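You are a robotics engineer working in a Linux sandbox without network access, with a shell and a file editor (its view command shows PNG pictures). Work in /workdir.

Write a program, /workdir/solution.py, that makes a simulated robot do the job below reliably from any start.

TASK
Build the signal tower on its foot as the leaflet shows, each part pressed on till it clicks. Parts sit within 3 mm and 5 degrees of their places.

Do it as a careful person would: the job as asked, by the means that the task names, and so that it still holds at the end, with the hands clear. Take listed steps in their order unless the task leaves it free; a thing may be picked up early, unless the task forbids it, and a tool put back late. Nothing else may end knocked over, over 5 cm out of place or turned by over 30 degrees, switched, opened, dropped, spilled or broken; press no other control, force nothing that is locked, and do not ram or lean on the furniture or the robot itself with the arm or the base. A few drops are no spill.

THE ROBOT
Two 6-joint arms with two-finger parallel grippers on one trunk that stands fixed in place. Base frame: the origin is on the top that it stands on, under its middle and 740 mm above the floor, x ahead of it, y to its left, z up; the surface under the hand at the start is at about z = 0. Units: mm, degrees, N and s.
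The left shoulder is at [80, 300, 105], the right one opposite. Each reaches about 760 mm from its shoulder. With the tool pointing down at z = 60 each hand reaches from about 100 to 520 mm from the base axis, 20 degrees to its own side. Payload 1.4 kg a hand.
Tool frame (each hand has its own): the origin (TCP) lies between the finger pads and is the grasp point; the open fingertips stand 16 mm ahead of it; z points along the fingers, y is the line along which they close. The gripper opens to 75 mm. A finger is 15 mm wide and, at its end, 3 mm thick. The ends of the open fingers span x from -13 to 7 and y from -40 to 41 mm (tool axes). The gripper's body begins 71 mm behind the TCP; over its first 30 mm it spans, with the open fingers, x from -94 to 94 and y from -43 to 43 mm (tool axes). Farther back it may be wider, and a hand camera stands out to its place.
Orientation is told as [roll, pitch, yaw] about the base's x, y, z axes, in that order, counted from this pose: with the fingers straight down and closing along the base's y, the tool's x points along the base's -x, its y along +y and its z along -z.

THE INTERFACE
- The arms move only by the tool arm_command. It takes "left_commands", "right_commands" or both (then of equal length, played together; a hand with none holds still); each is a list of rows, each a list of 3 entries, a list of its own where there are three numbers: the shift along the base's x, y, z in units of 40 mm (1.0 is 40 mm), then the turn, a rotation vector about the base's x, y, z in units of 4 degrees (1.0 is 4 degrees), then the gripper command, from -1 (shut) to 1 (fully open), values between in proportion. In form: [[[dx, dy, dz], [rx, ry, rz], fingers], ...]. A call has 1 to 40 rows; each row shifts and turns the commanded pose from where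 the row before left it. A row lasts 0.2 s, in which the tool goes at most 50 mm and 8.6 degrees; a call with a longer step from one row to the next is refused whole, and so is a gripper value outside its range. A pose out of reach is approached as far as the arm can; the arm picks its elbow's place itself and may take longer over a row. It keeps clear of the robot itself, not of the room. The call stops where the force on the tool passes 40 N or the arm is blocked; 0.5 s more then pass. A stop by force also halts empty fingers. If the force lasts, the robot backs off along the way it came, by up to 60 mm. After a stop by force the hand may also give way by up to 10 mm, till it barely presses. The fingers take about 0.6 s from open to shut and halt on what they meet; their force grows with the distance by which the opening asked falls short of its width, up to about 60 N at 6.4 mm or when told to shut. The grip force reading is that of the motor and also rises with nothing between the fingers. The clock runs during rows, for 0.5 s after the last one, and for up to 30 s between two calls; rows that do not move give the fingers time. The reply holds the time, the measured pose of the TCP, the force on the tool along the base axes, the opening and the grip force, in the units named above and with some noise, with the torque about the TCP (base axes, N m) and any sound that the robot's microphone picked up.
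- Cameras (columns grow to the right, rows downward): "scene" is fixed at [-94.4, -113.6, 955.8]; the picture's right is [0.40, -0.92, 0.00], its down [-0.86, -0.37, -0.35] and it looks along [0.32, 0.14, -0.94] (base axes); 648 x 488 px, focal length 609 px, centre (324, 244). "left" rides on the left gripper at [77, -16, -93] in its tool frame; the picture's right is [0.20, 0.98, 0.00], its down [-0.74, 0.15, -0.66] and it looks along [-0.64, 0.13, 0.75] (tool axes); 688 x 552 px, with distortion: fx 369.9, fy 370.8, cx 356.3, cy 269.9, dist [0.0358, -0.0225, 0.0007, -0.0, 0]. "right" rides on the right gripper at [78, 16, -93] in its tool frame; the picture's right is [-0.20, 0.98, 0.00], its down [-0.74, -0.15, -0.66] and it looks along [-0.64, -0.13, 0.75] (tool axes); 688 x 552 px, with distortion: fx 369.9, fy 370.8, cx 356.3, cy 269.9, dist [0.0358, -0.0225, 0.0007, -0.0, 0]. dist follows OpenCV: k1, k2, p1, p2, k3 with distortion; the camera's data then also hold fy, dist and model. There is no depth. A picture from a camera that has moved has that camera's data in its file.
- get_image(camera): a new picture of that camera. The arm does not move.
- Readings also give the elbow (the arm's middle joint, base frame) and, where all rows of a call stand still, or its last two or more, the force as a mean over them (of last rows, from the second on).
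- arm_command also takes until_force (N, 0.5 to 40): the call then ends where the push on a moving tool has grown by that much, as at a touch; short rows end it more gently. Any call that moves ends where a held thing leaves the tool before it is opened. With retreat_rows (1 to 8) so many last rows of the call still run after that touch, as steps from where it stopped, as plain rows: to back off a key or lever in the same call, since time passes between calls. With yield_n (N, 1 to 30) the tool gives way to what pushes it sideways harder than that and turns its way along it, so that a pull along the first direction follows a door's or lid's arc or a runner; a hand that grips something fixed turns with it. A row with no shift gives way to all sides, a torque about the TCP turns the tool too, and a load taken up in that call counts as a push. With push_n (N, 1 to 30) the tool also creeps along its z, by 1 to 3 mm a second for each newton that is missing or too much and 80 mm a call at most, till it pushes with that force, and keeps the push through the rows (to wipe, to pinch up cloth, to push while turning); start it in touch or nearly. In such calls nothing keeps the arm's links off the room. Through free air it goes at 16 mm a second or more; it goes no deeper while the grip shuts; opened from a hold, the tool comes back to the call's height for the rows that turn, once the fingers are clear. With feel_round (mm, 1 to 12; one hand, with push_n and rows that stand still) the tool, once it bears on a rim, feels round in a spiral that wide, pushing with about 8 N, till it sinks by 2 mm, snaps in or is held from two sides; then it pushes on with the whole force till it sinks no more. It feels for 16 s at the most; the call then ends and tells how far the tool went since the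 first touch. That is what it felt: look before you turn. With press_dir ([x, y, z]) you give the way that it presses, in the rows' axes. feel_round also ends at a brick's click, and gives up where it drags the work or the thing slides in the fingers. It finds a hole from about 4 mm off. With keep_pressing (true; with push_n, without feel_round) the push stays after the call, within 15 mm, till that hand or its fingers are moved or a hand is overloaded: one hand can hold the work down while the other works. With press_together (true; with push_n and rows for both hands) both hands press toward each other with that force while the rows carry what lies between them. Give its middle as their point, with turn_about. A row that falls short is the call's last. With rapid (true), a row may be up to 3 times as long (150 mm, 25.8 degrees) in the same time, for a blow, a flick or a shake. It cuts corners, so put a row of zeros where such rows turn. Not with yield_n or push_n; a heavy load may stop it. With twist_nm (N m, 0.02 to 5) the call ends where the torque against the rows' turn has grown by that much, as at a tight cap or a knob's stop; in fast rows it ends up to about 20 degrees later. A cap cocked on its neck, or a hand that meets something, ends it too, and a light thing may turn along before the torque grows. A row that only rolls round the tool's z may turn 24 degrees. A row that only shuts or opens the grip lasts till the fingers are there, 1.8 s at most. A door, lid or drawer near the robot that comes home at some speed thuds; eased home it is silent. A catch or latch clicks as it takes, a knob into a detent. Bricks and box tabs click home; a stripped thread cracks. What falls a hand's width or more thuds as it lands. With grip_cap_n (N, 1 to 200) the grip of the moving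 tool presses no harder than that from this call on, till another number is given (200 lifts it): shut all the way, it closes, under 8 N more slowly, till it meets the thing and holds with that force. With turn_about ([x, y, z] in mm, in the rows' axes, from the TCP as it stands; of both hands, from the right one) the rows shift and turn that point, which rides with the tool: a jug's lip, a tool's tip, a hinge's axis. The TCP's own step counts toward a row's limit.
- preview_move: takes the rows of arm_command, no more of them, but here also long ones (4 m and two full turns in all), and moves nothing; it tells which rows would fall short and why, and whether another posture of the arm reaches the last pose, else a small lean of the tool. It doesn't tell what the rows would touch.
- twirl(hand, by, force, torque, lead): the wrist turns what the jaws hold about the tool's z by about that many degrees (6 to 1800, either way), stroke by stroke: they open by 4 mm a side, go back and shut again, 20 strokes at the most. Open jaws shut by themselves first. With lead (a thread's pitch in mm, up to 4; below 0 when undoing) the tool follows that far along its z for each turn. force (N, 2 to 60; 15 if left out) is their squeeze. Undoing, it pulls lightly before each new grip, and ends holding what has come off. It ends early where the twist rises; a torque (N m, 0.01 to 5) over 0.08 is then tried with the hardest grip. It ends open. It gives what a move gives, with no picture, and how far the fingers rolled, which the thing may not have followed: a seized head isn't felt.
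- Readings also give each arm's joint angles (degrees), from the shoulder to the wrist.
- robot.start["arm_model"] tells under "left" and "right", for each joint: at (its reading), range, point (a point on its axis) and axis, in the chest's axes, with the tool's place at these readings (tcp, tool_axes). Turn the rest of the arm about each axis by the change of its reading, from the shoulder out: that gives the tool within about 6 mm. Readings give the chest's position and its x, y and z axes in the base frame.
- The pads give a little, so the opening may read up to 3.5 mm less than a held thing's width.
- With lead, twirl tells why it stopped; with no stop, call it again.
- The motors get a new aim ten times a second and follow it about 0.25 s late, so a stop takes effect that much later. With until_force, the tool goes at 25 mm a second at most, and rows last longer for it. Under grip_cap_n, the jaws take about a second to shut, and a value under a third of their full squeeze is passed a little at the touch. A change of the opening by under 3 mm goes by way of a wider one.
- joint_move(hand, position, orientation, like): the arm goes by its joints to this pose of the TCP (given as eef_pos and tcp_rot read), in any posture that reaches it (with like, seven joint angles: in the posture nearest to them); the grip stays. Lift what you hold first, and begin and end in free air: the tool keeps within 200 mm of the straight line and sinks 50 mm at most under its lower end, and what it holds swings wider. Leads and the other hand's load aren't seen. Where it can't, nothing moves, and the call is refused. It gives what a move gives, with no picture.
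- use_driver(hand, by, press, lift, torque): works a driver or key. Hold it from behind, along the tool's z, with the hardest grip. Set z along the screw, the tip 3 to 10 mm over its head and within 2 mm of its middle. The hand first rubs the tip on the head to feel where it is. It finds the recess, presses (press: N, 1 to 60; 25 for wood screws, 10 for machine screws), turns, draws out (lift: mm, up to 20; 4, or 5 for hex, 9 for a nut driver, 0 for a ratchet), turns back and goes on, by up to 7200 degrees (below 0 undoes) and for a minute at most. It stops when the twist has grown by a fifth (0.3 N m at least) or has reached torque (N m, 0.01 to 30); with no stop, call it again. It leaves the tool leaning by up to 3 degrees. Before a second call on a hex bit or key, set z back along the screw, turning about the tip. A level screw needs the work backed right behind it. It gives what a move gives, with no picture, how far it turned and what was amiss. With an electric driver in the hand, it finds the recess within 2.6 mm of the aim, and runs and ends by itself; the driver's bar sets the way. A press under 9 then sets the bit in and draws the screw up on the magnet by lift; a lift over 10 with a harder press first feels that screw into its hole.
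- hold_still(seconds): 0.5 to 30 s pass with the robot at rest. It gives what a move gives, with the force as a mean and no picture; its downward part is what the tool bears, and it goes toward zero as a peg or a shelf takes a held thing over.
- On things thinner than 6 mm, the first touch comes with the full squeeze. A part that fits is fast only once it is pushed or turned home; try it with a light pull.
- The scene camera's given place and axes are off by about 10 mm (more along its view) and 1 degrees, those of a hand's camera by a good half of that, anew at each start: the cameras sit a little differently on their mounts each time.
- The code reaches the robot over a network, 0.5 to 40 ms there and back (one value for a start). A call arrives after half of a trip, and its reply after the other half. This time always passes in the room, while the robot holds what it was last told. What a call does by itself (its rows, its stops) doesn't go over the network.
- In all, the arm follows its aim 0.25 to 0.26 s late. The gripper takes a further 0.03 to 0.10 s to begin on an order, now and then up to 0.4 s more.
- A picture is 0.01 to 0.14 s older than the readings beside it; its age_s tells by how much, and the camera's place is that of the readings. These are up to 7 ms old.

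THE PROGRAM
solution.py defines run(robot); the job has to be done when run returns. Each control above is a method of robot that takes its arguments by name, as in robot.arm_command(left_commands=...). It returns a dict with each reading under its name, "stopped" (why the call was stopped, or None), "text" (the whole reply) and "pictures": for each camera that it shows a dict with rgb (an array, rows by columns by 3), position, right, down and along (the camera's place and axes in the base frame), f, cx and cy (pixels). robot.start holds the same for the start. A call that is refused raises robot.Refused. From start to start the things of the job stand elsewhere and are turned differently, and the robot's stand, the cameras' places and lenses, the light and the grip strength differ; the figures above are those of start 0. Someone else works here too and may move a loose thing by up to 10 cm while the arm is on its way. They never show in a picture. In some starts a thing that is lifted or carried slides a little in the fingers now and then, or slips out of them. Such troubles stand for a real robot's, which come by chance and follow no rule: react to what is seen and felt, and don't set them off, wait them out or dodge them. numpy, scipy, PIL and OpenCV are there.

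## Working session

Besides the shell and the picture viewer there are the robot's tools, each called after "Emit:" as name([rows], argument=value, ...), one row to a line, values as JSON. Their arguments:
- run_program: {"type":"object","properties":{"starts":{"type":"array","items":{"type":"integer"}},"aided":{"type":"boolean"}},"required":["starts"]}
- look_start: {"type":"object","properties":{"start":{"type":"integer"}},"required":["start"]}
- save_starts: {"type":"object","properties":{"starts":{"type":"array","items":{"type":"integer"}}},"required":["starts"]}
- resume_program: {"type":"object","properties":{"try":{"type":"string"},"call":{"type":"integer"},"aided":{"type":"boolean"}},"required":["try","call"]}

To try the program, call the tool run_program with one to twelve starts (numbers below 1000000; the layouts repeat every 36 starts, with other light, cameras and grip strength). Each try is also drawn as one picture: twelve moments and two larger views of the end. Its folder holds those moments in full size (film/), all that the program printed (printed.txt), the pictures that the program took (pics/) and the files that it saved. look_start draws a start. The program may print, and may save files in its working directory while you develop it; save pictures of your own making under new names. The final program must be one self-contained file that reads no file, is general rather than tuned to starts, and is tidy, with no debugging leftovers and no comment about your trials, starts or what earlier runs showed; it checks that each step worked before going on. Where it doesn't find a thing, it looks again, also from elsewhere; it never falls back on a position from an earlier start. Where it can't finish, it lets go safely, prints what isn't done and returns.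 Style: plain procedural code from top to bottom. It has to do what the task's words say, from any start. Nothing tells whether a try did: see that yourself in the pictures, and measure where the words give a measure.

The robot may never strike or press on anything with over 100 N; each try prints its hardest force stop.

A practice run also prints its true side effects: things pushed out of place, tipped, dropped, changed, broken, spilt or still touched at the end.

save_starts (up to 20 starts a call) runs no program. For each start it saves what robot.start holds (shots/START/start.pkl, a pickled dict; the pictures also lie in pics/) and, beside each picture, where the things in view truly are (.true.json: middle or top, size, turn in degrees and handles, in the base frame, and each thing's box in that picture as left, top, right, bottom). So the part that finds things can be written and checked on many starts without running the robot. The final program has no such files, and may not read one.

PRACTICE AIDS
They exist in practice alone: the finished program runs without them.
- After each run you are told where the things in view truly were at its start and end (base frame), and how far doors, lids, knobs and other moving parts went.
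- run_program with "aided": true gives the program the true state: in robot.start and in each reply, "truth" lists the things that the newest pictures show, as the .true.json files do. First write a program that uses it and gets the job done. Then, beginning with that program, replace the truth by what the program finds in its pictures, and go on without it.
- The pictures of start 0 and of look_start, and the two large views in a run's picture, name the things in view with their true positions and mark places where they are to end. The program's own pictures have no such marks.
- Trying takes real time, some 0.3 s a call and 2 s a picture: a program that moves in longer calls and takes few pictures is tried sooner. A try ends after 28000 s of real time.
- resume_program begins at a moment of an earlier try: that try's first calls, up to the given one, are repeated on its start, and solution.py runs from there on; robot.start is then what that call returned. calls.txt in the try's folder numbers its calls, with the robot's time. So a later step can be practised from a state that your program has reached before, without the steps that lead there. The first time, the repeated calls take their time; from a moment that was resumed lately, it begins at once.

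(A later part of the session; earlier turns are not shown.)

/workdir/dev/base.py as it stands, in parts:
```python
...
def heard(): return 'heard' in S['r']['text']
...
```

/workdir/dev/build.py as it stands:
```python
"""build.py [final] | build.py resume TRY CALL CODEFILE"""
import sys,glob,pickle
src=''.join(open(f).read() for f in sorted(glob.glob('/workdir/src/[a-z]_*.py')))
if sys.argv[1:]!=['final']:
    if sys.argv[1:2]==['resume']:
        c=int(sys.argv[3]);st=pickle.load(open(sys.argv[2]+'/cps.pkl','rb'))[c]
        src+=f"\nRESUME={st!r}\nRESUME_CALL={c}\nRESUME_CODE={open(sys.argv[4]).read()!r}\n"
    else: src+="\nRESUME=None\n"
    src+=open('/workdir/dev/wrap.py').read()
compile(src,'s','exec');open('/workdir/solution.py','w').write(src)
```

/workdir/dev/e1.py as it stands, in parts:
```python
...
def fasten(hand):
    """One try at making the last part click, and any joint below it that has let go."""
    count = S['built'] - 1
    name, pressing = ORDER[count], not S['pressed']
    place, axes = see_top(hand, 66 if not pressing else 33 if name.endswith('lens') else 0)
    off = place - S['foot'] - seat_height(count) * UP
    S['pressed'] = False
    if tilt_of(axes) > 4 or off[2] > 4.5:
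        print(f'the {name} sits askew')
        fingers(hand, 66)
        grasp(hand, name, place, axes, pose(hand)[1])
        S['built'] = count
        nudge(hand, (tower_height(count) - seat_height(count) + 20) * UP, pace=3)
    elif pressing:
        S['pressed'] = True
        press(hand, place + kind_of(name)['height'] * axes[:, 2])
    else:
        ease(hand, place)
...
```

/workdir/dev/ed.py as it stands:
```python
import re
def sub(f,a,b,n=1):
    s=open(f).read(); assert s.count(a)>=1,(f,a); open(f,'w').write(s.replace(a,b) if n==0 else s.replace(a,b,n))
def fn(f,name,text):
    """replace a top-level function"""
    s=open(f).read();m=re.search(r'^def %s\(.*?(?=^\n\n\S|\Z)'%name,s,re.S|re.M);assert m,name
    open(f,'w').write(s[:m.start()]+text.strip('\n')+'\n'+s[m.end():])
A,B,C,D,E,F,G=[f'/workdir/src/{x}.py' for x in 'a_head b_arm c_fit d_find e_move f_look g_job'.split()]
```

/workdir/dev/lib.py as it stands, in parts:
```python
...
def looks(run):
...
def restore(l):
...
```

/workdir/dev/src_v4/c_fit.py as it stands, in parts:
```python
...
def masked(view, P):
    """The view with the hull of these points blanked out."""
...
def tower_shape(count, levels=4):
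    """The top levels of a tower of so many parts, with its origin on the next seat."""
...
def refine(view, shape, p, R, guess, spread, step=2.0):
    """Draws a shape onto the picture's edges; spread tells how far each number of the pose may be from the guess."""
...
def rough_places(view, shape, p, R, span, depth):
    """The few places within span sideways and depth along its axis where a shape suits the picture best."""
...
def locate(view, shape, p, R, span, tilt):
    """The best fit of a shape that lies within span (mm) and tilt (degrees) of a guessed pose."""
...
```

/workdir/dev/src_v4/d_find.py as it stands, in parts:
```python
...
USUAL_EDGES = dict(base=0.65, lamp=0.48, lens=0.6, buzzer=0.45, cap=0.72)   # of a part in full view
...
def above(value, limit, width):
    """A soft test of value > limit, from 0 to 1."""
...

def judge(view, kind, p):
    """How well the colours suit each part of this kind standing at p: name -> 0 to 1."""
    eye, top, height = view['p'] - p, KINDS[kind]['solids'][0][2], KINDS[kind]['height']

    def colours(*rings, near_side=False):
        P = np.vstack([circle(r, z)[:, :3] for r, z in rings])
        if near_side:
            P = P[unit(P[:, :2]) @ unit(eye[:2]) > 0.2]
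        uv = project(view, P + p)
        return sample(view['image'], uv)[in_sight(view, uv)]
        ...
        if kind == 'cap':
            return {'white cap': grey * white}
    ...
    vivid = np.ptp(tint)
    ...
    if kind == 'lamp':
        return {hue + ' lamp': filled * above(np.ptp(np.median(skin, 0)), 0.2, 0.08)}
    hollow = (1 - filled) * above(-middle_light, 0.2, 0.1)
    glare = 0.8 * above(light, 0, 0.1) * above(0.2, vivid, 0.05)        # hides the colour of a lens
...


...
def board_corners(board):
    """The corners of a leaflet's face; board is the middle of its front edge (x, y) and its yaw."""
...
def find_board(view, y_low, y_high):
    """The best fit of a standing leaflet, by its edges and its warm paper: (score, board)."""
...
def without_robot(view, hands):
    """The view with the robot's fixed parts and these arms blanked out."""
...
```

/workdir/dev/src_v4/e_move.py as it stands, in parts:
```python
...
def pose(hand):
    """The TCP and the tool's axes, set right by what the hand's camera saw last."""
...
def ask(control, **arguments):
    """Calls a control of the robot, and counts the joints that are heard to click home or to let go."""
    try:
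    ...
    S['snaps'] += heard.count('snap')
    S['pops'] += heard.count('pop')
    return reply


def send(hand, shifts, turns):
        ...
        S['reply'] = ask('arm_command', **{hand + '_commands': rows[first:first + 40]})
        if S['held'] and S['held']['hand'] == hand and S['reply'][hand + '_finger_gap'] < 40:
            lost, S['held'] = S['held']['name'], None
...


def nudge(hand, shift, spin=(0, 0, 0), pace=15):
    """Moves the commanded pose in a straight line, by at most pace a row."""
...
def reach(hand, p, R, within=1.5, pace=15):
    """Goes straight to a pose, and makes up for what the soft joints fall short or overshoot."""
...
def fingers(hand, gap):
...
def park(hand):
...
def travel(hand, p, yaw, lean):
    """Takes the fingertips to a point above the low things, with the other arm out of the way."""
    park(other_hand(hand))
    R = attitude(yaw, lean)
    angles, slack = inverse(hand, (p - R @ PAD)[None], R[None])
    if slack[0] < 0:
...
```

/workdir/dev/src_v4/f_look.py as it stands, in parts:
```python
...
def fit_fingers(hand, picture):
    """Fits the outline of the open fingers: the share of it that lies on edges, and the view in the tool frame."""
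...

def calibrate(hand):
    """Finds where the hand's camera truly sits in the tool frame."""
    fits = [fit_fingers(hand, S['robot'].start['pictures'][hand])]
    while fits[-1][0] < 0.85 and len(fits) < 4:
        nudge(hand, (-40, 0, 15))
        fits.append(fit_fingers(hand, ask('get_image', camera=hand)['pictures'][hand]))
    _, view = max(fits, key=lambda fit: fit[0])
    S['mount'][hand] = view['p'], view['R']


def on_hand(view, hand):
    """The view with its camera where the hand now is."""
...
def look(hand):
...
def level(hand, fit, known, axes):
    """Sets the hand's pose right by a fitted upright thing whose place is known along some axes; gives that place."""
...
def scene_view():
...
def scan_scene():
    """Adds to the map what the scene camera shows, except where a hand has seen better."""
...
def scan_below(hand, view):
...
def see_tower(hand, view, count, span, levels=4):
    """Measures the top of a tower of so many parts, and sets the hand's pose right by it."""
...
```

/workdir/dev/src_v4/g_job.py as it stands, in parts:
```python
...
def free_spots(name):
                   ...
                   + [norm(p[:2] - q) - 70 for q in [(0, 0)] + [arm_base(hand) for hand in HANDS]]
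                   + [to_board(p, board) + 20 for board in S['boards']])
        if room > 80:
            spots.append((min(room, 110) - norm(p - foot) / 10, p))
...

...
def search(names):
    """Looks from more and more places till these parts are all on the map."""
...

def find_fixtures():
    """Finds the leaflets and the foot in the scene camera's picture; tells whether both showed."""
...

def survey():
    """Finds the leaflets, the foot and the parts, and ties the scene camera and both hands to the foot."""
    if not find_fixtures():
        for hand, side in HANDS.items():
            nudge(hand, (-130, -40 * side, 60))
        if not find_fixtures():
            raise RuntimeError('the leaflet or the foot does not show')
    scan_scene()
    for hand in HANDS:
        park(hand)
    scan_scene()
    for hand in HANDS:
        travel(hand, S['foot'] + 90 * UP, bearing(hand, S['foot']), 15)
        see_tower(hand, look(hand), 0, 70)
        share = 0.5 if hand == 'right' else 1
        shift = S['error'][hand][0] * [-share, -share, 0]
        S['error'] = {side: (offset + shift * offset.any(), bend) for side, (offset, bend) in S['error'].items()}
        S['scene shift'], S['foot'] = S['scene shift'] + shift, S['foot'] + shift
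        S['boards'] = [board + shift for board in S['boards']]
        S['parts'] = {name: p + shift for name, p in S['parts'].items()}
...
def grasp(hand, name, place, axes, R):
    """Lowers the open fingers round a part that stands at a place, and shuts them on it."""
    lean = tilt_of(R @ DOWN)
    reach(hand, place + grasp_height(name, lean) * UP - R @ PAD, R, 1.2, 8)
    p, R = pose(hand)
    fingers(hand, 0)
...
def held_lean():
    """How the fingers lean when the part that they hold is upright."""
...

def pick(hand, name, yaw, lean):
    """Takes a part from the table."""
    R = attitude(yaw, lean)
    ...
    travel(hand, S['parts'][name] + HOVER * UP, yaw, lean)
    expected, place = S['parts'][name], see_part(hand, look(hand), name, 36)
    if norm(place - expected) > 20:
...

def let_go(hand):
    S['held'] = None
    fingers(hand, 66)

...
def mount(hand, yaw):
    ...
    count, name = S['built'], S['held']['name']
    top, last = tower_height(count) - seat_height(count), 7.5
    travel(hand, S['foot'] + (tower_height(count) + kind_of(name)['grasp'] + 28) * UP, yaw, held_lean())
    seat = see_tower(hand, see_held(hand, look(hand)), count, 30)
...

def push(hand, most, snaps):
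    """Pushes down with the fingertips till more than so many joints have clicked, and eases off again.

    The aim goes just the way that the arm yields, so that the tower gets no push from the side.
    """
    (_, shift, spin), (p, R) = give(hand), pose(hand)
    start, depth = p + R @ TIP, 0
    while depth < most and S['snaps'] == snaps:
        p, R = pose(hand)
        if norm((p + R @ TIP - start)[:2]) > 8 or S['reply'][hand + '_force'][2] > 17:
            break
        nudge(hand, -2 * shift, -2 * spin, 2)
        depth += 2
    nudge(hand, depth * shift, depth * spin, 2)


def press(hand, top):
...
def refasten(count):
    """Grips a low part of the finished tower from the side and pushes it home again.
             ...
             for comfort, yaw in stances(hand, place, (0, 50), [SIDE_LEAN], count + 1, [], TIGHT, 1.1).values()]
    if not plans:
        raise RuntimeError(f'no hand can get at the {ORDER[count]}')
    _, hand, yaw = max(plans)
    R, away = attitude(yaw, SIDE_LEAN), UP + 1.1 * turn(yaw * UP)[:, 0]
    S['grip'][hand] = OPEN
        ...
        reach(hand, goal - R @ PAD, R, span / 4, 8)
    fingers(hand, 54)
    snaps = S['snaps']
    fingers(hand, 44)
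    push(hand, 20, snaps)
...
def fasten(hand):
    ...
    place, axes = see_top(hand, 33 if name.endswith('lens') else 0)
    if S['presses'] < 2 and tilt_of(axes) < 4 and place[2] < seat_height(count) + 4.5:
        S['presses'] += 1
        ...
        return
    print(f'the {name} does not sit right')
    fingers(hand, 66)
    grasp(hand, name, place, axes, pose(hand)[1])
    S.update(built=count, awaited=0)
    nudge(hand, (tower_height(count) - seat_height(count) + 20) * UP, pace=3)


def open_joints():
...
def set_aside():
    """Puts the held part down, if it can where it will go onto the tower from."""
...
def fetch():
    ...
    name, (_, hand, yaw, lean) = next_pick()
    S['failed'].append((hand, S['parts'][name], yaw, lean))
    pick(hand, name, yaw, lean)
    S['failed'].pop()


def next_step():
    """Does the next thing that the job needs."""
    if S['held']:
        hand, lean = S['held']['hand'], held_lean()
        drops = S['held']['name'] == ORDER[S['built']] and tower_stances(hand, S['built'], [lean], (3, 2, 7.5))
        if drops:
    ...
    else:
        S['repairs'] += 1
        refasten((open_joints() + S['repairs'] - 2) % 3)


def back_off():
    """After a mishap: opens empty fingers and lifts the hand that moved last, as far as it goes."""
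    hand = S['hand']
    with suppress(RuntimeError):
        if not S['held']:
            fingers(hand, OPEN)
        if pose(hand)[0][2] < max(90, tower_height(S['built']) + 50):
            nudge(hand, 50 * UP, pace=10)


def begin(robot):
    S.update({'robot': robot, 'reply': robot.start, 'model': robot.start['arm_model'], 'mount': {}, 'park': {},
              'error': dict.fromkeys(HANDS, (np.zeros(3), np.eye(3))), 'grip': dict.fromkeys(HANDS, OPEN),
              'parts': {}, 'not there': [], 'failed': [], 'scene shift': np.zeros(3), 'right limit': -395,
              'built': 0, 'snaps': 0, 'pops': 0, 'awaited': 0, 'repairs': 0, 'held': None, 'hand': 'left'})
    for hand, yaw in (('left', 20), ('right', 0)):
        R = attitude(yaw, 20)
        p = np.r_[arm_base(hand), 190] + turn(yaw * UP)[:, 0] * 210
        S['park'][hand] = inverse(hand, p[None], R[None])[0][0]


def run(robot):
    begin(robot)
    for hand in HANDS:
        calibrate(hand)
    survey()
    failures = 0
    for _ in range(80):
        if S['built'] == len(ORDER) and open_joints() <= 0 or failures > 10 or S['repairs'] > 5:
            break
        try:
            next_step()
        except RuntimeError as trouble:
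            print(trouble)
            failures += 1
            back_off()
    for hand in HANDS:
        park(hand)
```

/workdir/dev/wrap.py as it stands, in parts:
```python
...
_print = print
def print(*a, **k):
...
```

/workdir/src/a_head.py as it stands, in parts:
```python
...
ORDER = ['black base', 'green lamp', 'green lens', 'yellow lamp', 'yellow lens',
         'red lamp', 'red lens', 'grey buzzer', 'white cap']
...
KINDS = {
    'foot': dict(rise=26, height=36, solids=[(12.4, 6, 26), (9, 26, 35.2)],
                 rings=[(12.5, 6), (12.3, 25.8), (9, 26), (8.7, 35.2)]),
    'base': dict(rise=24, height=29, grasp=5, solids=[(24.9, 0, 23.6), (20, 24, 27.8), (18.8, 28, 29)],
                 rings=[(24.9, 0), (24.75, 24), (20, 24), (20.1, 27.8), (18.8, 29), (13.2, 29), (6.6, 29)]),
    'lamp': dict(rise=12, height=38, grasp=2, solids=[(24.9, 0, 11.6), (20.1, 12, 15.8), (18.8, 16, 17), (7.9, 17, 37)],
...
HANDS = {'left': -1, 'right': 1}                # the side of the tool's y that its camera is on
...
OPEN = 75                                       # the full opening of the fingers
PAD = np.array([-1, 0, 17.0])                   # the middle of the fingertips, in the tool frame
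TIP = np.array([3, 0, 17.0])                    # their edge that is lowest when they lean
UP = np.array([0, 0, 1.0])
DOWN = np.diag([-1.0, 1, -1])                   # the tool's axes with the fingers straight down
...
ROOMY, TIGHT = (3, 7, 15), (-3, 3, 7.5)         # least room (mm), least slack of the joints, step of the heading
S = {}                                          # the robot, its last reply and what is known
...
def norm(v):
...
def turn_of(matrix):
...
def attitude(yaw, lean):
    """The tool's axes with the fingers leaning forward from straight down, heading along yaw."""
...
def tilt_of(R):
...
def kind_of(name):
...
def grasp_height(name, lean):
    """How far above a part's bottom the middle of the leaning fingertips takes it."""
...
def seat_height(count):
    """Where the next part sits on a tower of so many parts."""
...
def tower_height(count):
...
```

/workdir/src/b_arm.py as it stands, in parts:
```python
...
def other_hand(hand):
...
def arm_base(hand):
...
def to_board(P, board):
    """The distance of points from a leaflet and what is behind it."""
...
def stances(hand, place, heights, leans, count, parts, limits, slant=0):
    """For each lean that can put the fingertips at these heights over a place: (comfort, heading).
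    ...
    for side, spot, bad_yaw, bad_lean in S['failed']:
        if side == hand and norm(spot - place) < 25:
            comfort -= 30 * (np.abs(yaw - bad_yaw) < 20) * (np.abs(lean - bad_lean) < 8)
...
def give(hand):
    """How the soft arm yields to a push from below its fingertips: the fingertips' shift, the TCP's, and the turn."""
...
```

View /workdir/dev/v.png

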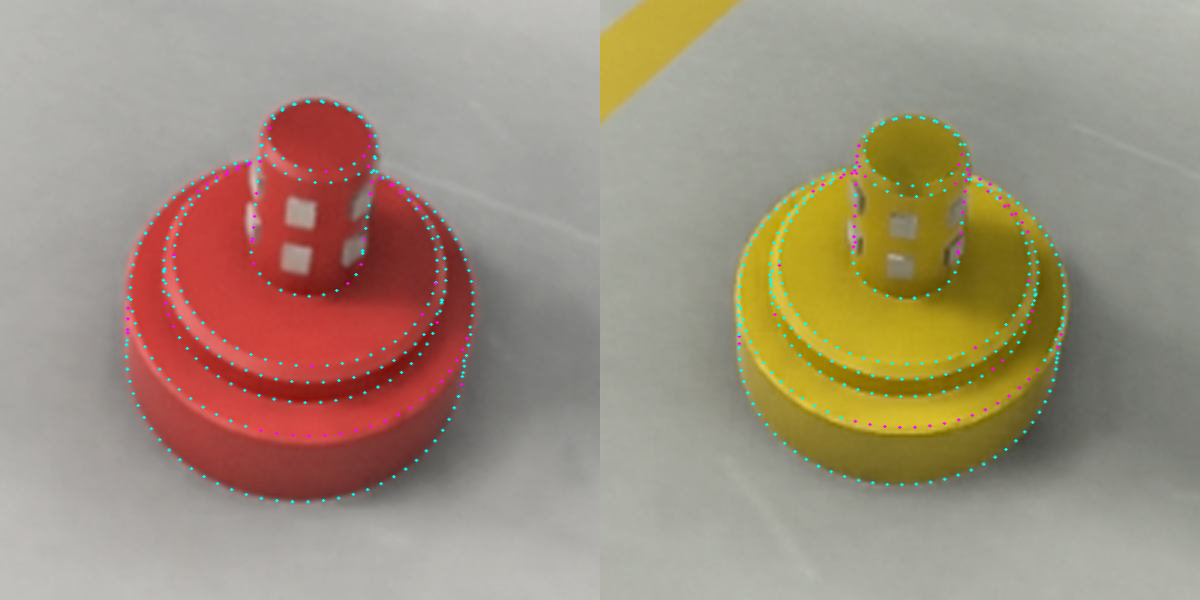

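```bash
cd /workdir && cat > dev/t56.py <<'E'
exec(open('/workdir/dev/lib.py').read())
import re,collections
res=collections.defaultdict(list)
for d in sorted(glob.glob('runs/039_*'))[int(sys.argv[1])::2][:4]:
    L=looks(d[5:]);name=None;seen=set()
    for ln in open(d+'/log.txt'):
        m=re.match(r'\[(\d+)\] PICK \w+ (\w+ \w+)',ln)
        if m: name=m[2]
        m=re.match(r'\[(\d+)\]\s+locate \(36, 6\) share (\S+)',ln)
        if m and float(m[2])>.6 and name not in seen:
            seen.add(name);v=restore(L[int(m[1])]);k=name.split()[1]
            f={q:locate(v,KINDS[q],S['parts'][name],np.eye(3),36,6) for q in ('base','lamp','lens','buzzer','cap')}
            for q in f: res[k,q].append((f[q]['share'],f[q]['score']/f[k]['score']))
for k in sorted(res):
    a=np.array(res[k]);print(k,len(a),'share %.2f..%.2f'%(a[:,0].min(),a[:,0].max()),'ratio max %.2f'%a[:,1].max())
E
python3 dev/t56.py 0 > dev/p0.txt & python3 dev/t56.py 1 > dev/p1.txt; wait; paste dev/p0.txt dev/p1.txt
```

```text
('base', 'base') 3 share 0.75..0.87 ratio max 1.00	('base', 'base') 4 share 0.80..0.89 ratio max 1.00
('base', 'buzzer') 3 share 0.67..0.76 ratio max 0.79	('base', 'buzzer') 4 share 0.69..0.83 ratio max 0.87
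('base', 'cap') 3 share 0.61..0.75 ratio max 0.54	('base', 'cap') 4 share 0.61..0.73 ratio max 0.55
('base', 'lamp') 3 share 0.53..0.60 ratio max 0.66	('base', 'lamp') 4 share 0.57..0.61 ratio max 0.72
('base', 'lens') 3 share 0.54..0.62 ratio max 0.74	('base', 'lens') 4 share 0.54..0.66 ratio max 0.79
('buzzer', 'base') 3 share 0.56..0.67 ratio max 0.93	('buzzer', 'base') 3 share 0.57..0.64 ratio max 0.96
('buzzer', 'buzzer') 3 share 0.70..0.81 ratio max 1.00	('buzzer', 'buzzer') 3 share 0.72..0.81 ratio max 1.00
('buzzer', 'cap') 3 share 0.61..0.76 ratio max 0.65	('buzzer', 'cap') 3 share 0.61..0.78 ratio max 0.65
('buzzer', 'lamp') 3 share 0.54..0.61 ratio max 0.94	('buzzer', 'lamp') 3 share 0.55..0.58 ratio max 0.86
('buzzer', 'lens') 3 share 0.44..0.54 ratio max 0.83	('buzzer', 'lens') 3 share 0.56..0.62 ratio max 0.90
('cap', 'base') 3 share 0.33..0.35 ratio max 0.85	('cap', 'base') 3 share 0.34..0.41 ratio max 0.84
('cap', 'buzzer') 3 share 0.48..0.51 ratio max 0.90	('cap', 'buzzer') 3 share 0.46..0.48 ratio max 0.89
('cap', 'cap') 3 share 0.74..0.90 ratio max 1.00	('cap', 'cap') 3 share 0.83..0.90 ratio max 1.00
('cap', 'lamp') 3 share 0.27..0.36 ratio max 0.76	('cap', 'lamp') 3 share 0.35..0.37 ratio max 0.81
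('cap', 'lens') 3 share 0.34..0.37 ratio max 0.84	('cap', 'lens') 3 share 0.36..0.41 ratio max 0.85
('lamp', 'base') 9 share 0.50..0.62 ratio max 0.75	('lamp', 'base') 10 share 0.55..0.78 ratio max 0.85
('lamp', 'buzzer') 9 share 0.57..0.71 ratio max 0.80	('lamp', 'buzzer') 10 share 0.60..0.91 ratio max 0.90
('lamp', 'cap') 9 share 0.74..0.86 ratio max 0.72	('lamp', 'cap') 10 share 0.80..0.90 ratio max 0.73
('lamp', 'lamp') 9 share 0.75..0.82 ratio max 1.00	('lamp', 'lamp') 10 share 0.76..0.88 ratio max 1.00
('lamp', 'lens') 9 share 0.46..0.55 ratio max 0.71	('lamp', 'lens') 10 share 0.54..0.76 ratio max 0.84
('lens', 'base') 9 share 0.57..0.72 ratio max 0.84	('lens', 'base') 9 share 0.55..0.77 ratio max 0.81
('lens', 'buzzer') 9 share 0.52..0.82 ratio max 0.86	('lens', 'buzzer') 9 share 0.55..0.83 ratio max 0.84
('lens', 'cap') 9 share 0.63..0.79 ratio max 0.59	('lens', 'cap') 9 share 0.73..0.81 ratio max 0.57
('lens', 'lamp') 9 share 0.42..0.64 ratio max 0.74	('lens', 'lamp') 9 share 0.52..0.65 ratio max 0.70
('lens', 'lens') 9 share 0.76..0.84 ratio max 1.00	('lens', 'lens') 9 share 0.80..0.89 ratio max 1.00
```

```bash
cd /workdir && cat > dev/slides.py <<'E'
import re,glob,sys,numpy as np
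for d in sorted(sum((glob.glob(f'runs/{a}*') for a in sys.argv[1:]),[])):
    last=None;out=[]
    for ln in open(d+'/log.txt'):
        if 'GRASP' in ln: last=None
        m=re.match(r'\[(\d+)\]\s+held (\S+) (\S+)',ln)
        if m:
            x=np.array(eval(m[2])+eval(m[3]))
            if last is not None and (np.linalg.norm(x[:3]-last[:3])>1.3 or np.linalg.norm(x[3:]-last[3:])>2): out.append(f'{m[1]}:{(x-last).round(1).tolist()}')
            last=x
        if 'slipped' in ln or 'thud' in ln: out.append(ln[:60])
    print(d,*out)
E
python3 dev/slides.py 039
```

```text
runs/039_start112
runs/039_start120
runs/039_start125 118:[1.7, -0.1, 1.9, -0.5, 0.1]
runs/039_start126
runs/039_start133
runs/039_start138
runs/039_start143
runs/039_start146
runs/039_start151 126:[0.9, 0.0, 1.5, -0.4, 0.0]
runs/039_start159
runs/039_start164
runs/039_start177
```

```bash
cd /workdir && for x in "146 291 304" "159 271 284" "125 258 270" "138 270 283"; do set -- $x; echo == $1; W=140 dev/lg 039_start$1 $2 $3 'locate\|PRINT\|tower err\|STEP\|FASTEN' ; done
```

```text
== 146
[291]    mv r 1 [-0.4,0.2,0.5] > [276.0,-133.1,230.5] [3.6,-23.5,34.7] F [1.5,0.7,0.8] g 48.2
[292]    mv r 1 [-0.3,0.5,0.7] > [275.9,-132.3,231.3] [3.6,-23.7,34.8] F [0.4,-0.5,-1.6] g 48.2
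[293]    pic right ('grey buzz', [280.0, -130.0, 196.0], 183.0, 0) ('white top', [281.0, -130.0, 220.0], 210.0, 2)
[293]   held [1.7,-0.2,21.6] [-24.3,0.1]
[294]    mv r 3 [0.0,0.0,0.0] > [276.1,-132.0,232.3] [3.6,-23.8,34.8] F [-1.2,-0.2,-2.9] g 66.2
[294] SEE_TOP right 0
[295]    mv r 2 [1.9,1.5,15.2] > [278.2,-130.4,246.7] [3.6,-23.9,34.9] F [-1.6,-1.5,-2.7] g 66.2
[296]    mv r 3 [0.0,0.0,0.0] > [278.0,-130.7,246.5] [3.6,-23.9,34.8] F [0.2,-0.2,0.3] g 0.0
[297]    pic right ('grey buzz', [280.0, -130.0, 196.0], 183.0, 0) ('white top', [280.0, -130.0, 215.0], 206.0, 0)
[297] PRESS right [281.7,-138.0,223.2]
[298]    mv r 1 [0.5,0.5,-3.3] > [277.6,-130.0,243.8] [3.6,-23.7,34.9] F [2.5,0.4,2.1] g 0.0
[299]    mv r 3 [0.0,0.0,-4.6] > [277.6,-130.3,240.0] [3.6,-24.1,34.9] F [2.0,0.6,4.7] g 0.0
[299] PUSH right 26 8
[300]    mv r 3 [-2.8,-2.6,-1.9] > [277.8,-130.8,239.7] [3.6,-23.9,34.8] F [0.2,0.2,2.7] g 0.0
[301]    mv r 3 [-2.8,-2.6,-1.9] > [276.7,-131.6,239.4] [3.5,-23.4,34.9] F [0.2,1.9,5.1] g 0.0
[302]    mv r 3 [-2.8,-2.6,-1.9] > [277.9,-131.8,238.8] [3.3,-23.1,34.8] F [-2.1,-0.6,6.4] g 0.0
[303]    mv r 3 [-2.8,-2.6,-1.9] > [276.7,-134.0,237.7] [3.5,-23.1,34.5] F [1.1,1.7,8.6] g 0.0 heard: snap, pop, pop, pop
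[304]    mv r 9 [11.4,10.3,7.7] > [278.2,-131.0,240.3] [3.7,-23.5,34.8] F [0.8,0.7,1.2] g 0.0 heard: snap
== 159
[271]    mv r 1 [0.1,0.4,-0.2] > [271.5,-27.7,188.8] [5.0,-31.6,49.3] F [-0.2,-0.9,-1.4] g 48.3
[272]    mv r 1 [0.4,0.1,-0.2] > [271.5,-27.7,188.8] [5.0,-31.6,49.4] F [-0.5,0.0,-0.8] g 48.3
[273]    mv r 1 [0.4,0.1,-0.2] > [272.0,-28.1,188.8] [5.0,-31.6,49.3] F [0.1,-0.7,-1.1] g 48.3
[274]    pic right ('red lamp ', [280.0, -30.0, 158.0], 139.0, 0) ('red lens', [280.0, -30.0, 177.0], 158.0, 1)
[274]   held [2.9,-0.3,24.8] [-28.8,-0.1]
[275]    mv r 3 [0.0,0.0,0.0] > [273.2,-27.7,188.4] [4.9,-32.0,49.5] F [0.7,1.3,0.8] g 66.3
[275] SEE_TOP right 33
[276]    mv r 5 [1.7,3.0,32.8] > [274.7,-24.7,222.0] [4.8,-32.5,49.8] F [-1.4,-1.5,-2.8] g 66.3
[277]    mv r 3 [0.0,0.0,0.0] > [274.1,-24.6,222.0] [4.8,-32.5,49.8] F [1.5,0.3,0.9] g 33.2
[278]    pic right ('red lamp ', [280.0, -30.0, 158.0], 139.0, 0) ('red lens', [280.0, -30.0, 170.0], 152.0, 0)
[278] PRESS right [281.7,-23.7,188.6]
[279]    mv r 2 [0.5,1.1,-5.5] > [275.2,-23.4,217.2] [4.8,-32.2,49.8] F [0.6,-0.3,1.2] g 33.2
[280]    mv r 3 [0.0,0.0,-4.7] > [276.1,-22.2,213.8] [4.8,-32.7,49.8] F [0.7,1.6,2.9] g 33.2
[280] PUSH right 26 6
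[281]    mv r 2 [-1.7,-2.4,-1.9] > [275.4,-22.9,212.6] [4.7,-32.6,49.9] F [2.2,-0.4,5.2] g 33.2 heard: snap
[282]    mv r 2 [1.7,2.4,1.9] > [277.1,-20.7,212.8] [4.6,-33.2,49.9] F [1.1,1.2,3.7] g 33.2 heard: pop
[283]    mv r 4 [0.0,0.0,12.0] > [276.4,-23.4,223.8] [4.7,-32.4,49.7] F [-1.8,-1.5,-2.2] g 33.2
[283] SEARCH ['grey buzzer']
[284]    pic scene
[284] PICK right grey buzzer 16.9 30
[284] TRAVEL right [393.3,-198.6,68.0] 16.9 30
[284] PARK left
== 125
[258]    pic left ('red lens', [280.0, -30.0, 169.0], 151.0, 0) ('grey buzz', [279.0, -30.0, 205.0], 191.0, 0)
[258]   held [2.3,0.2,21.3] [-33.1,0.1]
[259]    mv l 3 [0.0,0.0,0.0] > [275.8,-21.8,209.9] [-4.4,-35.2,-54.2] F [-0.2,0.7,-0.1] g 65.5
[259] SEE_TOP left 0
[260]    mv l 4 [2.3,-2.4,25.1] > [279.0,-25.3,235.8] [-4.4,-35.5,-54.1] F [-1.7,1.8,-3.1] g 65.5
[261]    mv l 3 [0.0,0.0,0.0] > [278.4,-24.7,234.6] [-4.4,-35.2,-54.2] F [0.3,-0.4,0.8] g 0.0
[262]    pic left ('red lens', [280.0, -30.0, 169.0], 151.0, 0) ('grey buzz', [280.0, -30.0, 197.0], 184.0, 0)
[262] PRESS left [282.1,-27.2,206.8]
[263]    mv l 1 [-0.4,-0.3,-3.7] > [277.2,-24.3,230.7] [-4.4,-34.9,-54.3] F [1.5,-2.9,1.5] g 0.0
[264]    mv l 2 [0.0,0.0,-3.8] > [277.3,-25.1,228.6] [-4.4,-35.2,-54.3] F [2.8,-2.8,4.2] g 0.0
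[264] PUSH left 26 7
[265]    mv l 2 [-1.3,2.2,-1.9] > [277.0,-25.0,228.1] [-4.4,-35.2,-54.1] F [0.5,0.3,2.3] g 0.0
[266]    mv l 2 [-1.3,2.2,-1.9] > [276.7,-25.1,227.9] [-4.2,-35.1,-54.2] F [0.9,0.7,2.2] g 0.0
[267]    mv l 2 [-1.3,2.2,-1.9] > [275.6,-23.4,226.9] [-4.1,-34.7,-54.3] F [0.6,0.2,5.1] g 0.0 heard: snap
[268]    mv l 5 [4.0,-6.7,5.7] > [277.0,-24.7,227.3] [-4.2,-35.1,-54.1] F [1.3,-1.5,1.6] g 0.0 heard: pop
[269]    mv l 4 [0.0,0.0,12.0] > [277.9,-25.3,241.3] [-4.2,-35.4,-54.1] F [-2.1,2.3,-2.8] g 0.0
[269] SEARCH ['white cap']
[270]    pic scene
[270] PICK left white cap -71.5 35
[270] TRAVEL left [411.0,-10.1,68.0] -71.5 35
[270] PARK right
== 138
[270]    pic right ('grey buzz', [280.0, -30.0, 196.0], 183.0, 0) ('white top', [280.0, -30.0, 215.0], 206.0, 0)
[270] PRESS right [281.3,-27.6,223.3]
[271]    mv r 2 [-0.0,-0.7,-5.1] > [275.4,-26.6,252.3] [1.3,-37.5,50.3] F [0.9,2.0,2.5] g 0.0
[272]    mv r 2 [0.0,0.0,-3.7] > [275.8,-25.9,249.8] [1.3,-37.7,50.2] F [0.8,2.8,2.9] g 0.0
[272] PUSH right 26 8
[273]    mv r 2 [-1.6,-2.0,-1.9] > [275.2,-25.4,249.0] [1.3,-37.9,50.3] F [-0.9,-1.3,-1.8] g 0.0
[274]    mv r 2 [-1.6,-2.0,-1.9] > [274.7,-25.7,248.9] [1.3,-37.7,50.4] F [-1.4,-1.4,1.1] g 0.0
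[275]    mv r 2 [-1.6,-2.0,-1.9] > [273.7,-26.0,248.8] [1.3,-37.8,50.3] F [1.0,0.2,4.1] g 0.0
[276]    mv r 2 [-1.6,-2.0,-1.9] > [274.9,-26.1,248.4] [1.3,-37.7,50.3] F [0.0,-1.1,2.7] g 0.0
[277]    mv r 2 [-1.6,-2.0,-1.9] > [274.1,-25.9,248.0] [1.3,-37.7,50.4] F [-0.9,-0.9,5.0] g 0.0
[278]    mv r 2 [-1.6,-2.0,-1.9] > [274.1,-26.9,247.9] [1.3,-37.6,50.3] F [0.0,1.3,8.9] g 0.0
[279]    mv r 2 [-1.6,-2.0,-1.9] > [273.5,-26.7,247.7] [1.3,-37.7,50.4] F [1.0,0.7,9.3] g 0.0
[280]    mv r 2 [-1.6,-2.0,-1.9] > [273.3,-26.8,247.3] [1.4,-37.5,50.2] F [0.8,0.4,11.5] g 0.0
[281]    mv r 2 [-1.6,-2.0,-1.9] > [272.9,-27.1,245.7] [1.3,-37.3,50.3] F [0.5,1.7,12.1] g 0.0 heard: snap, pop
[282]    mv r 15 [14.0,18.1,17.1] > [275.4,-24.9,248.3] [1.3,-38.1,50.2] F [0.8,-0.2,1.6] g 0.0
[283]    mv r 4 [0.0,0.0,12.0] > [275.0,-24.3,259.8] [1.3,-38.2,50.3] F [-1.1,-1.8,-2.8] g 0.0
[283] TRAVEL right [301.0,-79.0,94.0] -69.1 -53
[283] PARK left
```

```bash
cd /workdir && python3 - <<'E'
import re,glob,numpy as np
H=dict(zip(range(9),[29,38,37,38,37,38,37,27,17]));seat=[26,50,62,94,106,138,150,182,204]
rows=[]
for d in sorted(glob.glob('runs/039_*')):
    if '120' in d: continue
    foot=None;b=0
    for ln in open(d+'/log.txt'):
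        m=re.search(r'STEP built (\d)',ln)
        if m:b=int(m[1])
        if 'MOUNT' in ln: nxt=True
        m=re.search(r'TRAVEL \w+ (\S+)',ln)
        if m and locals().get('nxt'): foot=np.array(eval(m[1]));nxt=False
        m=re.search(r'PRESS \w+ (\S+)',ln)
        if m:
            p=np.array(eval(m[1]));rows.append((np.linalg.norm((p-foot)[:2]),p[2]-seat[b-1]-H[b-1],b-1))
a=np.array(rows);print(len(a),'xy',np.percentile(a[:,0],[50,90,99,100]).round(1),'z',np.percentile(a[:,1],[0,10,50,90,99,100]).round(1))
E
W=120 dev/lg 039_start146 304 400 'locate\|PRINT\|tower err\|PARK\|pic' | grep -v " mv " ; grep -c "sit right" runs/039_*/log.txt | tr '\n' ' '
```

```text
90 xy [0.7 1.7 2.2 3.9] z [-2.2  0.6  1.8  2.7  3.2  3.2]
[305] STEP built 9 snaps 10 pops 3
[305] REFASTEN 1
[305] TRAVEL right [287.7,-192.7,106.0] -83.9 -53
[305] BACK_OFF
[307] STEP built 9 snaps 10 pops 3
[307] REFASTEN 2
[307] TRAVEL right [280.5,-193.0,138.0] -91.4 -53
[316] PUSH right 20 10
[319] STEP built 9 snaps 11 pops 3
[319] REFASTEN 2
[319] TRAVEL left [311.9,-92.0,138.0] 56.9 -53
[330] PUSH left 20 11
[343] STEP built 9 snaps 11 pops 3
[343] REFASTEN 0
[343] TRAVEL left [317.6,-96.3,94.0] 49.4 -53
[353] PUSH left 20 11
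runs/039_start112/log.txt:0 runs/039_start120/log.txt:33 runs/039_start125/log.txt:0 runs/039_start126/log.txt:0 runs/039_start133/log.txt:0 runs/039_start138/log.txt:0 runs/039_start143/log.txt:0 runs/039_start146/log.txt:0 runs/039_start151/log.txt:0 runs/039_start159/log.txt:0 runs/039_start164/log.txt:0 runs/039_start177/log.txt:0 
```

```bash
cd /workdir && python3 - <<'E'
exec(open('/workdir/dev/ed.py').read())
# colours with the kind known
sub(D,'''def judge(view, kind, p):
    """How well the colours suit each part of this kind standing at p: name -> 0 to 1."""''','''def judge(view, kind, p, sure=False):
    """How well the colours suit each part of this kind standing at p (sure: it is of this kind): name -> 0 to 1."""''')
sub(D,"{hue + ' lamp': filled * above(","{hue + ' lamp': max(sure, filled) * above(")
sub(D,"hollow = (1 - filled) * above(-middle_light, 0.2, 0.1)","hollow = max(sure, (1 - filled) * above(-middle_light, 0.2, 0.1))")
fn(F,'see_part','''
def is_part(view, name, fit):
    """Whether a fitted thing has this part's colour, and suits its shape better than any other."""
    kind = name.split()[-1]
    if kind in ('lamp', 'lens') and judge(view, kind, fit['p'], True).get(name, 0) < 0.5:
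        return False
    rivals = [locate(view, KINDS[other], fit['p'], np.eye(3), 16, 6) for other in USUAL_EDGES if other != kind]
    return all(rival['score'] < 1.05 * fit['score'] for rival in rivals)


def see_part(hand, view, name, span):
    """Measures a part on the table with the hand's camera, and gives its place."""
    fit = locate(view, kind_of(name), S['parts'][name], np.eye(3), span, 6 if span > 10 else 2)
    if fit['share'] < 0.55 or span > 10 and not is_part(view, name, fit):
        S['not there'].append((name, S['parts'].pop(name)))
        scan_below(hand, view)
        raise RuntimeError(f'the {name} is not where it was')
    S['parts'][name] = level(hand, fit, np.zeros(3), UP)
    return S['parts'][name]
''')
# failures are remembered by the stance
sub(B,"if side == hand and norm(spot - place) < 25:","if side == hand and norm((spot - place)[:2]) < 60:")
sub(E,"""    park(other_hand(hand))
    R = attitude(yaw, lean)
""","""    S['stance'] = hand, p, yaw, lean
    park(other_hand(hand))
    R = attitude(yaw, lean)
""")
sub(E,"S['reply'][hand + '_finger_gap'] < 40:","S['reply'][hand + '_finger_gap'] < 8:")
sub(E,"""    S['pops'] += heard.count('pop')
""","""    S['pops'] += heard.count('pop')
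    if 'pop' in heard:
        S['repaired'] = 0
""")
sub(G,"""                   + [to_board(p, board) + 20 for board in S['boards']])""","""                   + [to_board(p, board) + 20 for board in S['boards']]
                   + [norm((p - spot)[:2]) + 50 for _, spot, _, _ in S['failed']])""")
fn(G,'find_fixtures','''
def find_boards(view):
    """Finds the leaflets in the scene camera's picture; tells whether the tower's one shows."""
    score, board = find_board(view, -320, 240)
    if score > 0.3:
        next_score, next_board = find_board(view, 520, 900)
        S['boards'] = [np.array(board), np.array(next_board if next_score > 0.4 else (board[0] - 50, 580, 0))]
    return score > 0.3


def find_foot(view, tilt):
    """Finds the foot in a picture that may be askew by tilt; tells whether it shows."""
    view, shape = masked(view, board_corners(S['boards'][0])), tower_shape(0)
    fits = [refine(view, shape, p, np.eye(3), (p, np.eye(3)), (10, 10, 1, 0.3, 0.3, 3)) if tilt == 0
            else locate(view, shape, p, np.eye(3), 16, tilt)
            for p in rough_places(view, shape, np.array([250, 0, seat_height(0)]), np.eye(3), 220, 0)]
    foot = max(fits, key=lambda fit: fit['score'], default=dict(share=0))
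    if foot['share'] > 0.55:
        S['foot'] = foot['p'] * [1, 1, 0]
    return foot['share'] > 0.55


def find_fixtures():
    """Finds the leaflets and the foot; where they do not show, the hands draw back and look too."""
    for attempt in range(3):
        for hand, side in HANDS.items():
            if attempt and pose(hand)[0][2] < 180:
                nudge(hand, (-60, 0, 30), (0, 0, 25 * side))
        view = without_robot(scene_view(), HANDS)
        if find_boards(view) and (find_foot(view, 0) or attempt and any(find_foot(look(hand), 6) for hand in HANDS)):
            return
    raise RuntimeError('the leaflet or the foot does not show')
''')
fn(G,'survey','''
def survey():
    """Finds the fixtures and the parts, and ties the scene camera and the hands to the foot."""
    find_fixtures()
    scan_scene()
    for hand in HANDS:
        park(hand)
    scan_scene()
    for share, hand in zip((1, 0.5), sorted(HANDS, key=lambda hand: norm(S['foot'][:2] - arm_base(hand)))):
        if visit(hand, S['foot'], 90, (15, 25)):
            see_tower(hand, look(hand), 0, 70)
            shift = S['error'][hand][0] * [-share, -share, 0]
            S['error'] = {side: (offset + shift * offset.any(), bend) for side, (offset, bend) in S['error'].items()}
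            S['scene shift'], S['foot'] = S['scene shift'] + shift, S['foot'] + shift
            S['boards'] = [board + shift for board in S['boards']]
            S['parts'] = {name: p + shift for name, p in S['parts'].items()}
    S['surveyed'] = True
    search(ORDER)
''')
fn(G,'search','''
def visit(hand, spot, height, leans):
    """Takes an open hand to a height over a spot of the table, if it can get there."""
    views = [(*view, lean) for lean, view in stances(hand, spot, (height,), leans, S['built'], None, ROOMY).items()]
    if views:
        S['grip'][hand] = OPEN
        travel(hand, spot + height * UP, *max(views)[1:])
    return bool(views)


def search(names):
    """Looks from more and more places till these parts are all on the map."""
    scan_scene()
    for x, y in [(x, y) for x in (200, 340, 40) for y in (-160, 160, -330, 330, 0, -460, 460)]:
        hand = 'left' if y > 0 else 'right'
        if not all(name in S['parts'] for name in names) and visit(hand, np.array([x, y, 0.0]), 125, (0, 10)):
            scan_scene()
            scan_below(hand, look(hand))
''')
sub(G,"""    lean = tilt_of(R @ DOWN)
    reach(hand, place + grasp_height(name, lean) * UP - R @ PAD, R, 1.2, 8)
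""","""    goal = place + grasp_height(name, tilt_of(R @ DOWN)) * UP - R @ PAD
    try:
        reach(hand, goal, R, 1.2, 8)
    except RuntimeError:
        if norm(pose(hand)[0] - goal) > 5:
            raise
        nudge(hand, 4 * UP, pace=2)             # the fingertips have met the table a little early
""")
fn(G,'push','''
def push(hand, most, snaps):
    """Pushes down with the fingertips till more than so many joints have clicked, and eases off again.

    The aim goes just the way that the arm yields, so that the tower gets no push from the side.
    """
    (_, shift, spin), (p, R) = give(hand), pose(hand)
    start, depth = p + R @ TIP, 0
    while depth < most and S['snaps'] == snaps:
        p, R = pose(hand)
        if norm((p + R @ TIP - start)[:2]) > 8 or S['reply'][hand + '_force'][2] > 17:
            break
        nudge(hand, -2 * shift, -2 * spin, 2)
        depth += 2
    nudge(hand, depth * shift - min(depth, 1.5) * UP, depth * spin, 2)
''')
sub(G,"if S['presses'] < 2 and tilt_of(axes) < 4 and place[2] < seat_height(count) + 4.5:","off = place - S['foot'] - seat_height(count) * UP\n    if S['presses'] < 2 and tilt_of(axes) < 5 and norm(off[:2]) < 4.5 and off[2] < 8:")
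sub(G,"""    print(f'the {name} does not sit right')
    fingers(hand, 66)""","""    fingers(hand, 66)""")
sub(G,"""    nudge(hand, (tower_height(count) - seat_height(count) + 20) * UP, pace=3)
""","""    nudge(hand, (tower_height(count) - seat_height(count) + 20) * UP, pace=3)
    raise RuntimeError(f'the {name} did not sit right')
""")
sub(G,"""    S['failed'].append((hand, S['parts'][name], yaw, lean))
    pick(hand, name, yaw, lean)
    S['failed'].pop()
""","""    pick(hand, name, yaw, lean)
""")
sub(G,'''    if S['held']:
        hand, lean = S['held']['hand'], held_lean()
        drops''','''    if not S['surveyed']:
        survey()
    elif S['held']:
        hand, lean = S['held']['hand'], held_lean()
        drops''')
sub(G,"""        S['repairs'] += 1
        refasten((open_joints() + S['repairs'] - 2) % 3)
""","""        refasten(S['repaired'] % len(ORDER))
""")
sub(G,"""    if not plans:
        raise RuntimeError(f'no hand can get at the {ORDER[count]}')
    _, hand, yaw = max(plans)""","""    if not plans:
        S['repaired'] += 1
        raise RuntimeError(f'no hand can get at the {ORDER[count]}')
    _, hand, yaw = max(plans)""")
sub(G,"""    fingers(hand, 54)
    snaps = S['snaps']
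""","""    S['repaired'] += 1
    snaps = S['snaps']
    fingers(hand, 54)
""")
fn(G,'back_off','''
def back_off():
    """After a mishap: marks the stance as a bad one, opens empty fingers and lifts the hand that moved last."""
    hand = S['hand']
    S['failed'] += [S.pop('stance')] if 'stance' in S else []
    with suppress(RuntimeError):
        if not S['held']:
            fingers(hand, OPEN)
        if pose(hand)[0][2] < max(90, tower_height(S['built']) + 50):
            nudge(hand, 50 * UP, pace=10)


def leave():
    """Puts down what is still held, and takes the hands clear."""
    for _ in range(4):
        try:
            if S['held']:
                set_aside()
            for hand in sorted(HANDS, key=lambda hand: hand != S['hand']):
                park(hand)
            return
        except RuntimeError as trouble:
            print(trouble)
            back_off()


def not_done():
    """What the job still lacks, in words."""
    lacks = [f'the {name} is not on the tower' for name in ORDER[S['built']:]]
    return lacks + [f'{open_joints()} of the joints did not click'] * (open_joints() > 0)
''')
sub(G,"'built': 0, 'snaps': 0, 'pops': 0, 'awaited': 0, 'repairs': 0, 'held': None, 'hand': 'left'})","'surveyed': False, 'built': 0, 'snaps': 0, 'pops': 0, 'awaited': 0, 'repaired': 0,\n              'held': None, 'hand': 'left'})")
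fn(G,'run','''
def run(robot):
    begin(robot)
    for hand in HANDS:
        calibrate(hand)
    mishaps = 0
    for _ in range(100):
        if not not_done() or mishaps > 25:
            break
        try:
            next_step()
        except RuntimeError as trouble:
            print(trouble)
            mishaps += 1
            back_off()
    if 'foot' in S:
        leave()
    print('not done: ' + '; '.join(not_done()) if not_done() else 'the tower is built, and every joint has clicked')
''')
E
sed -n '/^def refasten/,/^def fasten/p' src/g_job.py; sed -i "s/if 'snaps' not in S: S.update.*/S.setdefault('surveyed', RESUME_CALL > 12); S.setdefault('repaired', 0)/" dev/wrap.py; python3 dev/build.py
```

```text
def refasten(count):
    """Grips a low part of the finished tower from the side and pushes it home again.

    A joint that has let go does not click under a push that comes through the parts above it.
    """
    place = S['foot'] + (seat_height(count + 1) - 6) * UP
    plans = [(comfort, hand, yaw) for hand in HANDS
             for comfort, yaw in stances(hand, place, (0, 50), [SIDE_LEAN], count + 1, [], TIGHT, 1.1).values()]
    if not plans:
        S['repaired'] += 1
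        raise RuntimeError(f'no hand can get at the {ORDER[count]}')
    _, hand, yaw = max(plans)
    R, away = attitude(yaw, SIDE_LEAN), UP + 1.1 * turn(yaw * UP)[:, 0]
    S['grip'][hand] = OPEN
    travel(hand, place + 50 * away, yaw, SIDE_LEAN)
    for span, goal in ((40, place + 30 * away), (8, place + 5 * away), (4, place)):
        see_tower(hand, look(hand), len(ORDER), span, 10)
        reach(hand, goal - R @ PAD, R, span / 4, 8)
    S['repaired'] += 1
    snaps = S['snaps']
    fingers(hand, 54)
    fingers(hand, 44)
    push(hand, 20, snaps)
    fingers(hand, OPEN)
    nudge(hand, 50 * away, pace=8)


def fasten(hand):
```

```bash
cd /workdir && python3 - <<'E'
exec(open('/workdir/dev/ed.py').read())
fn(F,'calibrate','''
def calibrate(hand):
    """Finds where the hand's camera truly sits in the tool frame."""
    fits = []
    while len(fits) < 4 and not any(share > 0.85 for share, _ in fits):
        if fits:
            nudge(hand, (-30, 0, 10), (0, -5, 0))
        fits.append(fit_fingers(hand, ask('get_image', camera=hand)['pictures'][hand]))
    _, view = max(fits, key=lambda fit: fit[0])
    S['mount'][hand] = view['p'], view['R']
''')
sub(G,"""    for hand in HANDS:
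        calibrate(hand)
    mishaps""","    mishaps")
sub(G,'''    find_fixtures()
    scan_scene()
''','''    for hand in HANDS:
        if hand not in S['mount']:
            calibrate(hand)
    find_fixtures()
    scan_scene()
''')
sub(G,"nudge(hand, (-60, 0, 30), (0, 0, 25 * side))","nudge(hand, (-50, 0, 30), turn_of(attitude(25 * side * attempt, 10 * attempt) @ pose(hand)[1].T))")
sub(G,"""    top, last = tower_height(count) - seat_height(count), 7.5
""","""    top, last, snaps = tower_height(count) - seat_height(count), 7.5, S['snaps']
""")
sub(G,"""    let_go(hand)
    S.update(built=count + 1, presses=0, awaited=S['snaps'] + 1)
""","""    S.update(built=count + 1, presses=0, awaited=snaps + 1)
    let_go(hand)
""")
E
cat > dev/r21.py <<'E'
_ff=find_foot
def find_foot(view,tilt):
    ok=_ff(view,tilt);_print('find_foot',tilt,ok,S.get('foot'))
    return ok and tilt>0
S.pop('foot',None);S['surveyed']=False
survey()
_print(S['foot'],S['parts'])
E
python3 dev/build.py resume runs/039_start112 0 dev/r21.py
```

```text
(no output)
```

Emit:
run_program(starts=[112])

```text
start 112: the program ran to its end; ended at 61 s after 35 calls; force stops 0; side effects: none; picture: runs/041_start112/film.png
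truly, at the start (base frame, mm): black terminal base middle [412.0, -47.0, 15.0], turned 58.0 degrees; green lamp unit middle [308.0, -236.0, 19.0], turned -33.0 degrees; green lens middle [201.0, 42.0, 19.0], turned -45.0 degrees; yellow lamp unit middle [305.0, 74.0, 19.0], turned -89.0 degrees; yellow lens middle [156.0, -53.0, 19.0], turned -90.0 degrees; red lamp unit middle [267.0, -36.0, 19.0], turned 96.0 degrees; red lens middle [136.0, -223.0, 19.0], turned -160.0 degrees; grey buzzer middle [332.0, -361.0, 14.0], turned 169.0 degrees; white top cap middle [341.0, 178.0, 9.0], turned 144.0 degrees; orange finger pin middle [320.0, 345.0, 24.0], turned -90.0 degrees; orange finger pin middle [320.0, 385.0, 24.0], turned -90.0 degrees; orange finger pin middle [320.0, 425.0, 24.0], turned -90.0 degrees; brass air fitting middle [225.0, 408.0, 20.0], turned -90.0 degrees; leaflet middle [580.0, -152.0, 133.0], turned -88.0 degrees; leaflet middle [549.0, 570.0, 133.0], turned -90.0 degrees
truly, at the end (base frame, mm): black terminal base middle [412.0, -47.0, 15.0], turned 58.0 degrees; green lamp unit middle [308.0, -236.0, 19.0], turned -33.0 degrees; green lens middle [201.0, 42.0, 19.0], turned -45.0 degrees; yellow lamp unit middle [305.0, 74.0, 19.0], turned -89.0 degrees; yellow lens middle [156.0, -53.0, 19.0], turned -90.0 degrees; red lamp unit middle [267.0, -36.0, 19.0], turned 96.0 degrees; red lens middle [136.0, -223.0, 19.0], turned -160.0 degrees; grey buzzer middle [332.0, -361.0, 14.0], turned 169.0 degrees; white top cap middle [341.0, 178.0, 9.0], turned 144.0 degrees; brass air fitting middle [225.0, 362.0, 20.0], turned -90.0 degrees; brass air fitting middle [225.0, 408.0, 20.0], turned -90.0 degrees; orange finger pin middle [320.0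, 385.0, 24.0], turned -90.0 degrees; orange finger pin middle [320.0, 345.0, 24.0], turned -90.0 degrees; orange finger pin middle [320.0, 425.0, 24.0], turned -90.0 degrees; orange finger pin middle [320.0, 305.0, 24.0], turned -90.0 degrees; leaflet middle [549.0, 570.0, 133.0], turned -90.0 degrees
find_foot 0 True [ 320.37230342 -141.19776961    0.        ]
find_foot 0 True [ 320.36324544 -141.17697011    0.        ]
find_foot 6 False [ 320.36324544 -141.17697011    0.        ]
find_foot 6 False [ 320.36324544 -141.17697011    0.        ]
find_foot 0 True [ 320.35602797 -141.18384056    0.        ]
find_foot 6 True [ 290.17667228 -166.27378988    0.        ]
[ 280.6344572  -129.79487411    0.        ] {'yellow lamp': array([303.92691279,  73.16833051,  -0.        ]), 'black base': array([397.62322388, -60.13999   ,  -0.        ]), 'red lamp': array([254.02806585, -36.45582001,  -0.        ]), 'green lens': array([195.15434525,  47.91051599,   0.        ]), 'green lamp': array([ 340.56179435, -210.64537713,   -0.        ]), 'grey buzzer': array([ 366.61872566, -337.31382987,   -0.        ]), 'red lens': array([ 166.82292135, -199.34248235,   -0.        ]), 'yellow lens': array([182.96024901, -31.93389237,  -0.        ]), 'white cap': array([352.28139447, 178.37731882,   0.        ])}
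END built 0 snaps 0 pops 0 calls 35 pics 19 real 111 cpu 21
```

```bash
cd /workdir && python3 dev/build.py
```

```text
(no output)
```

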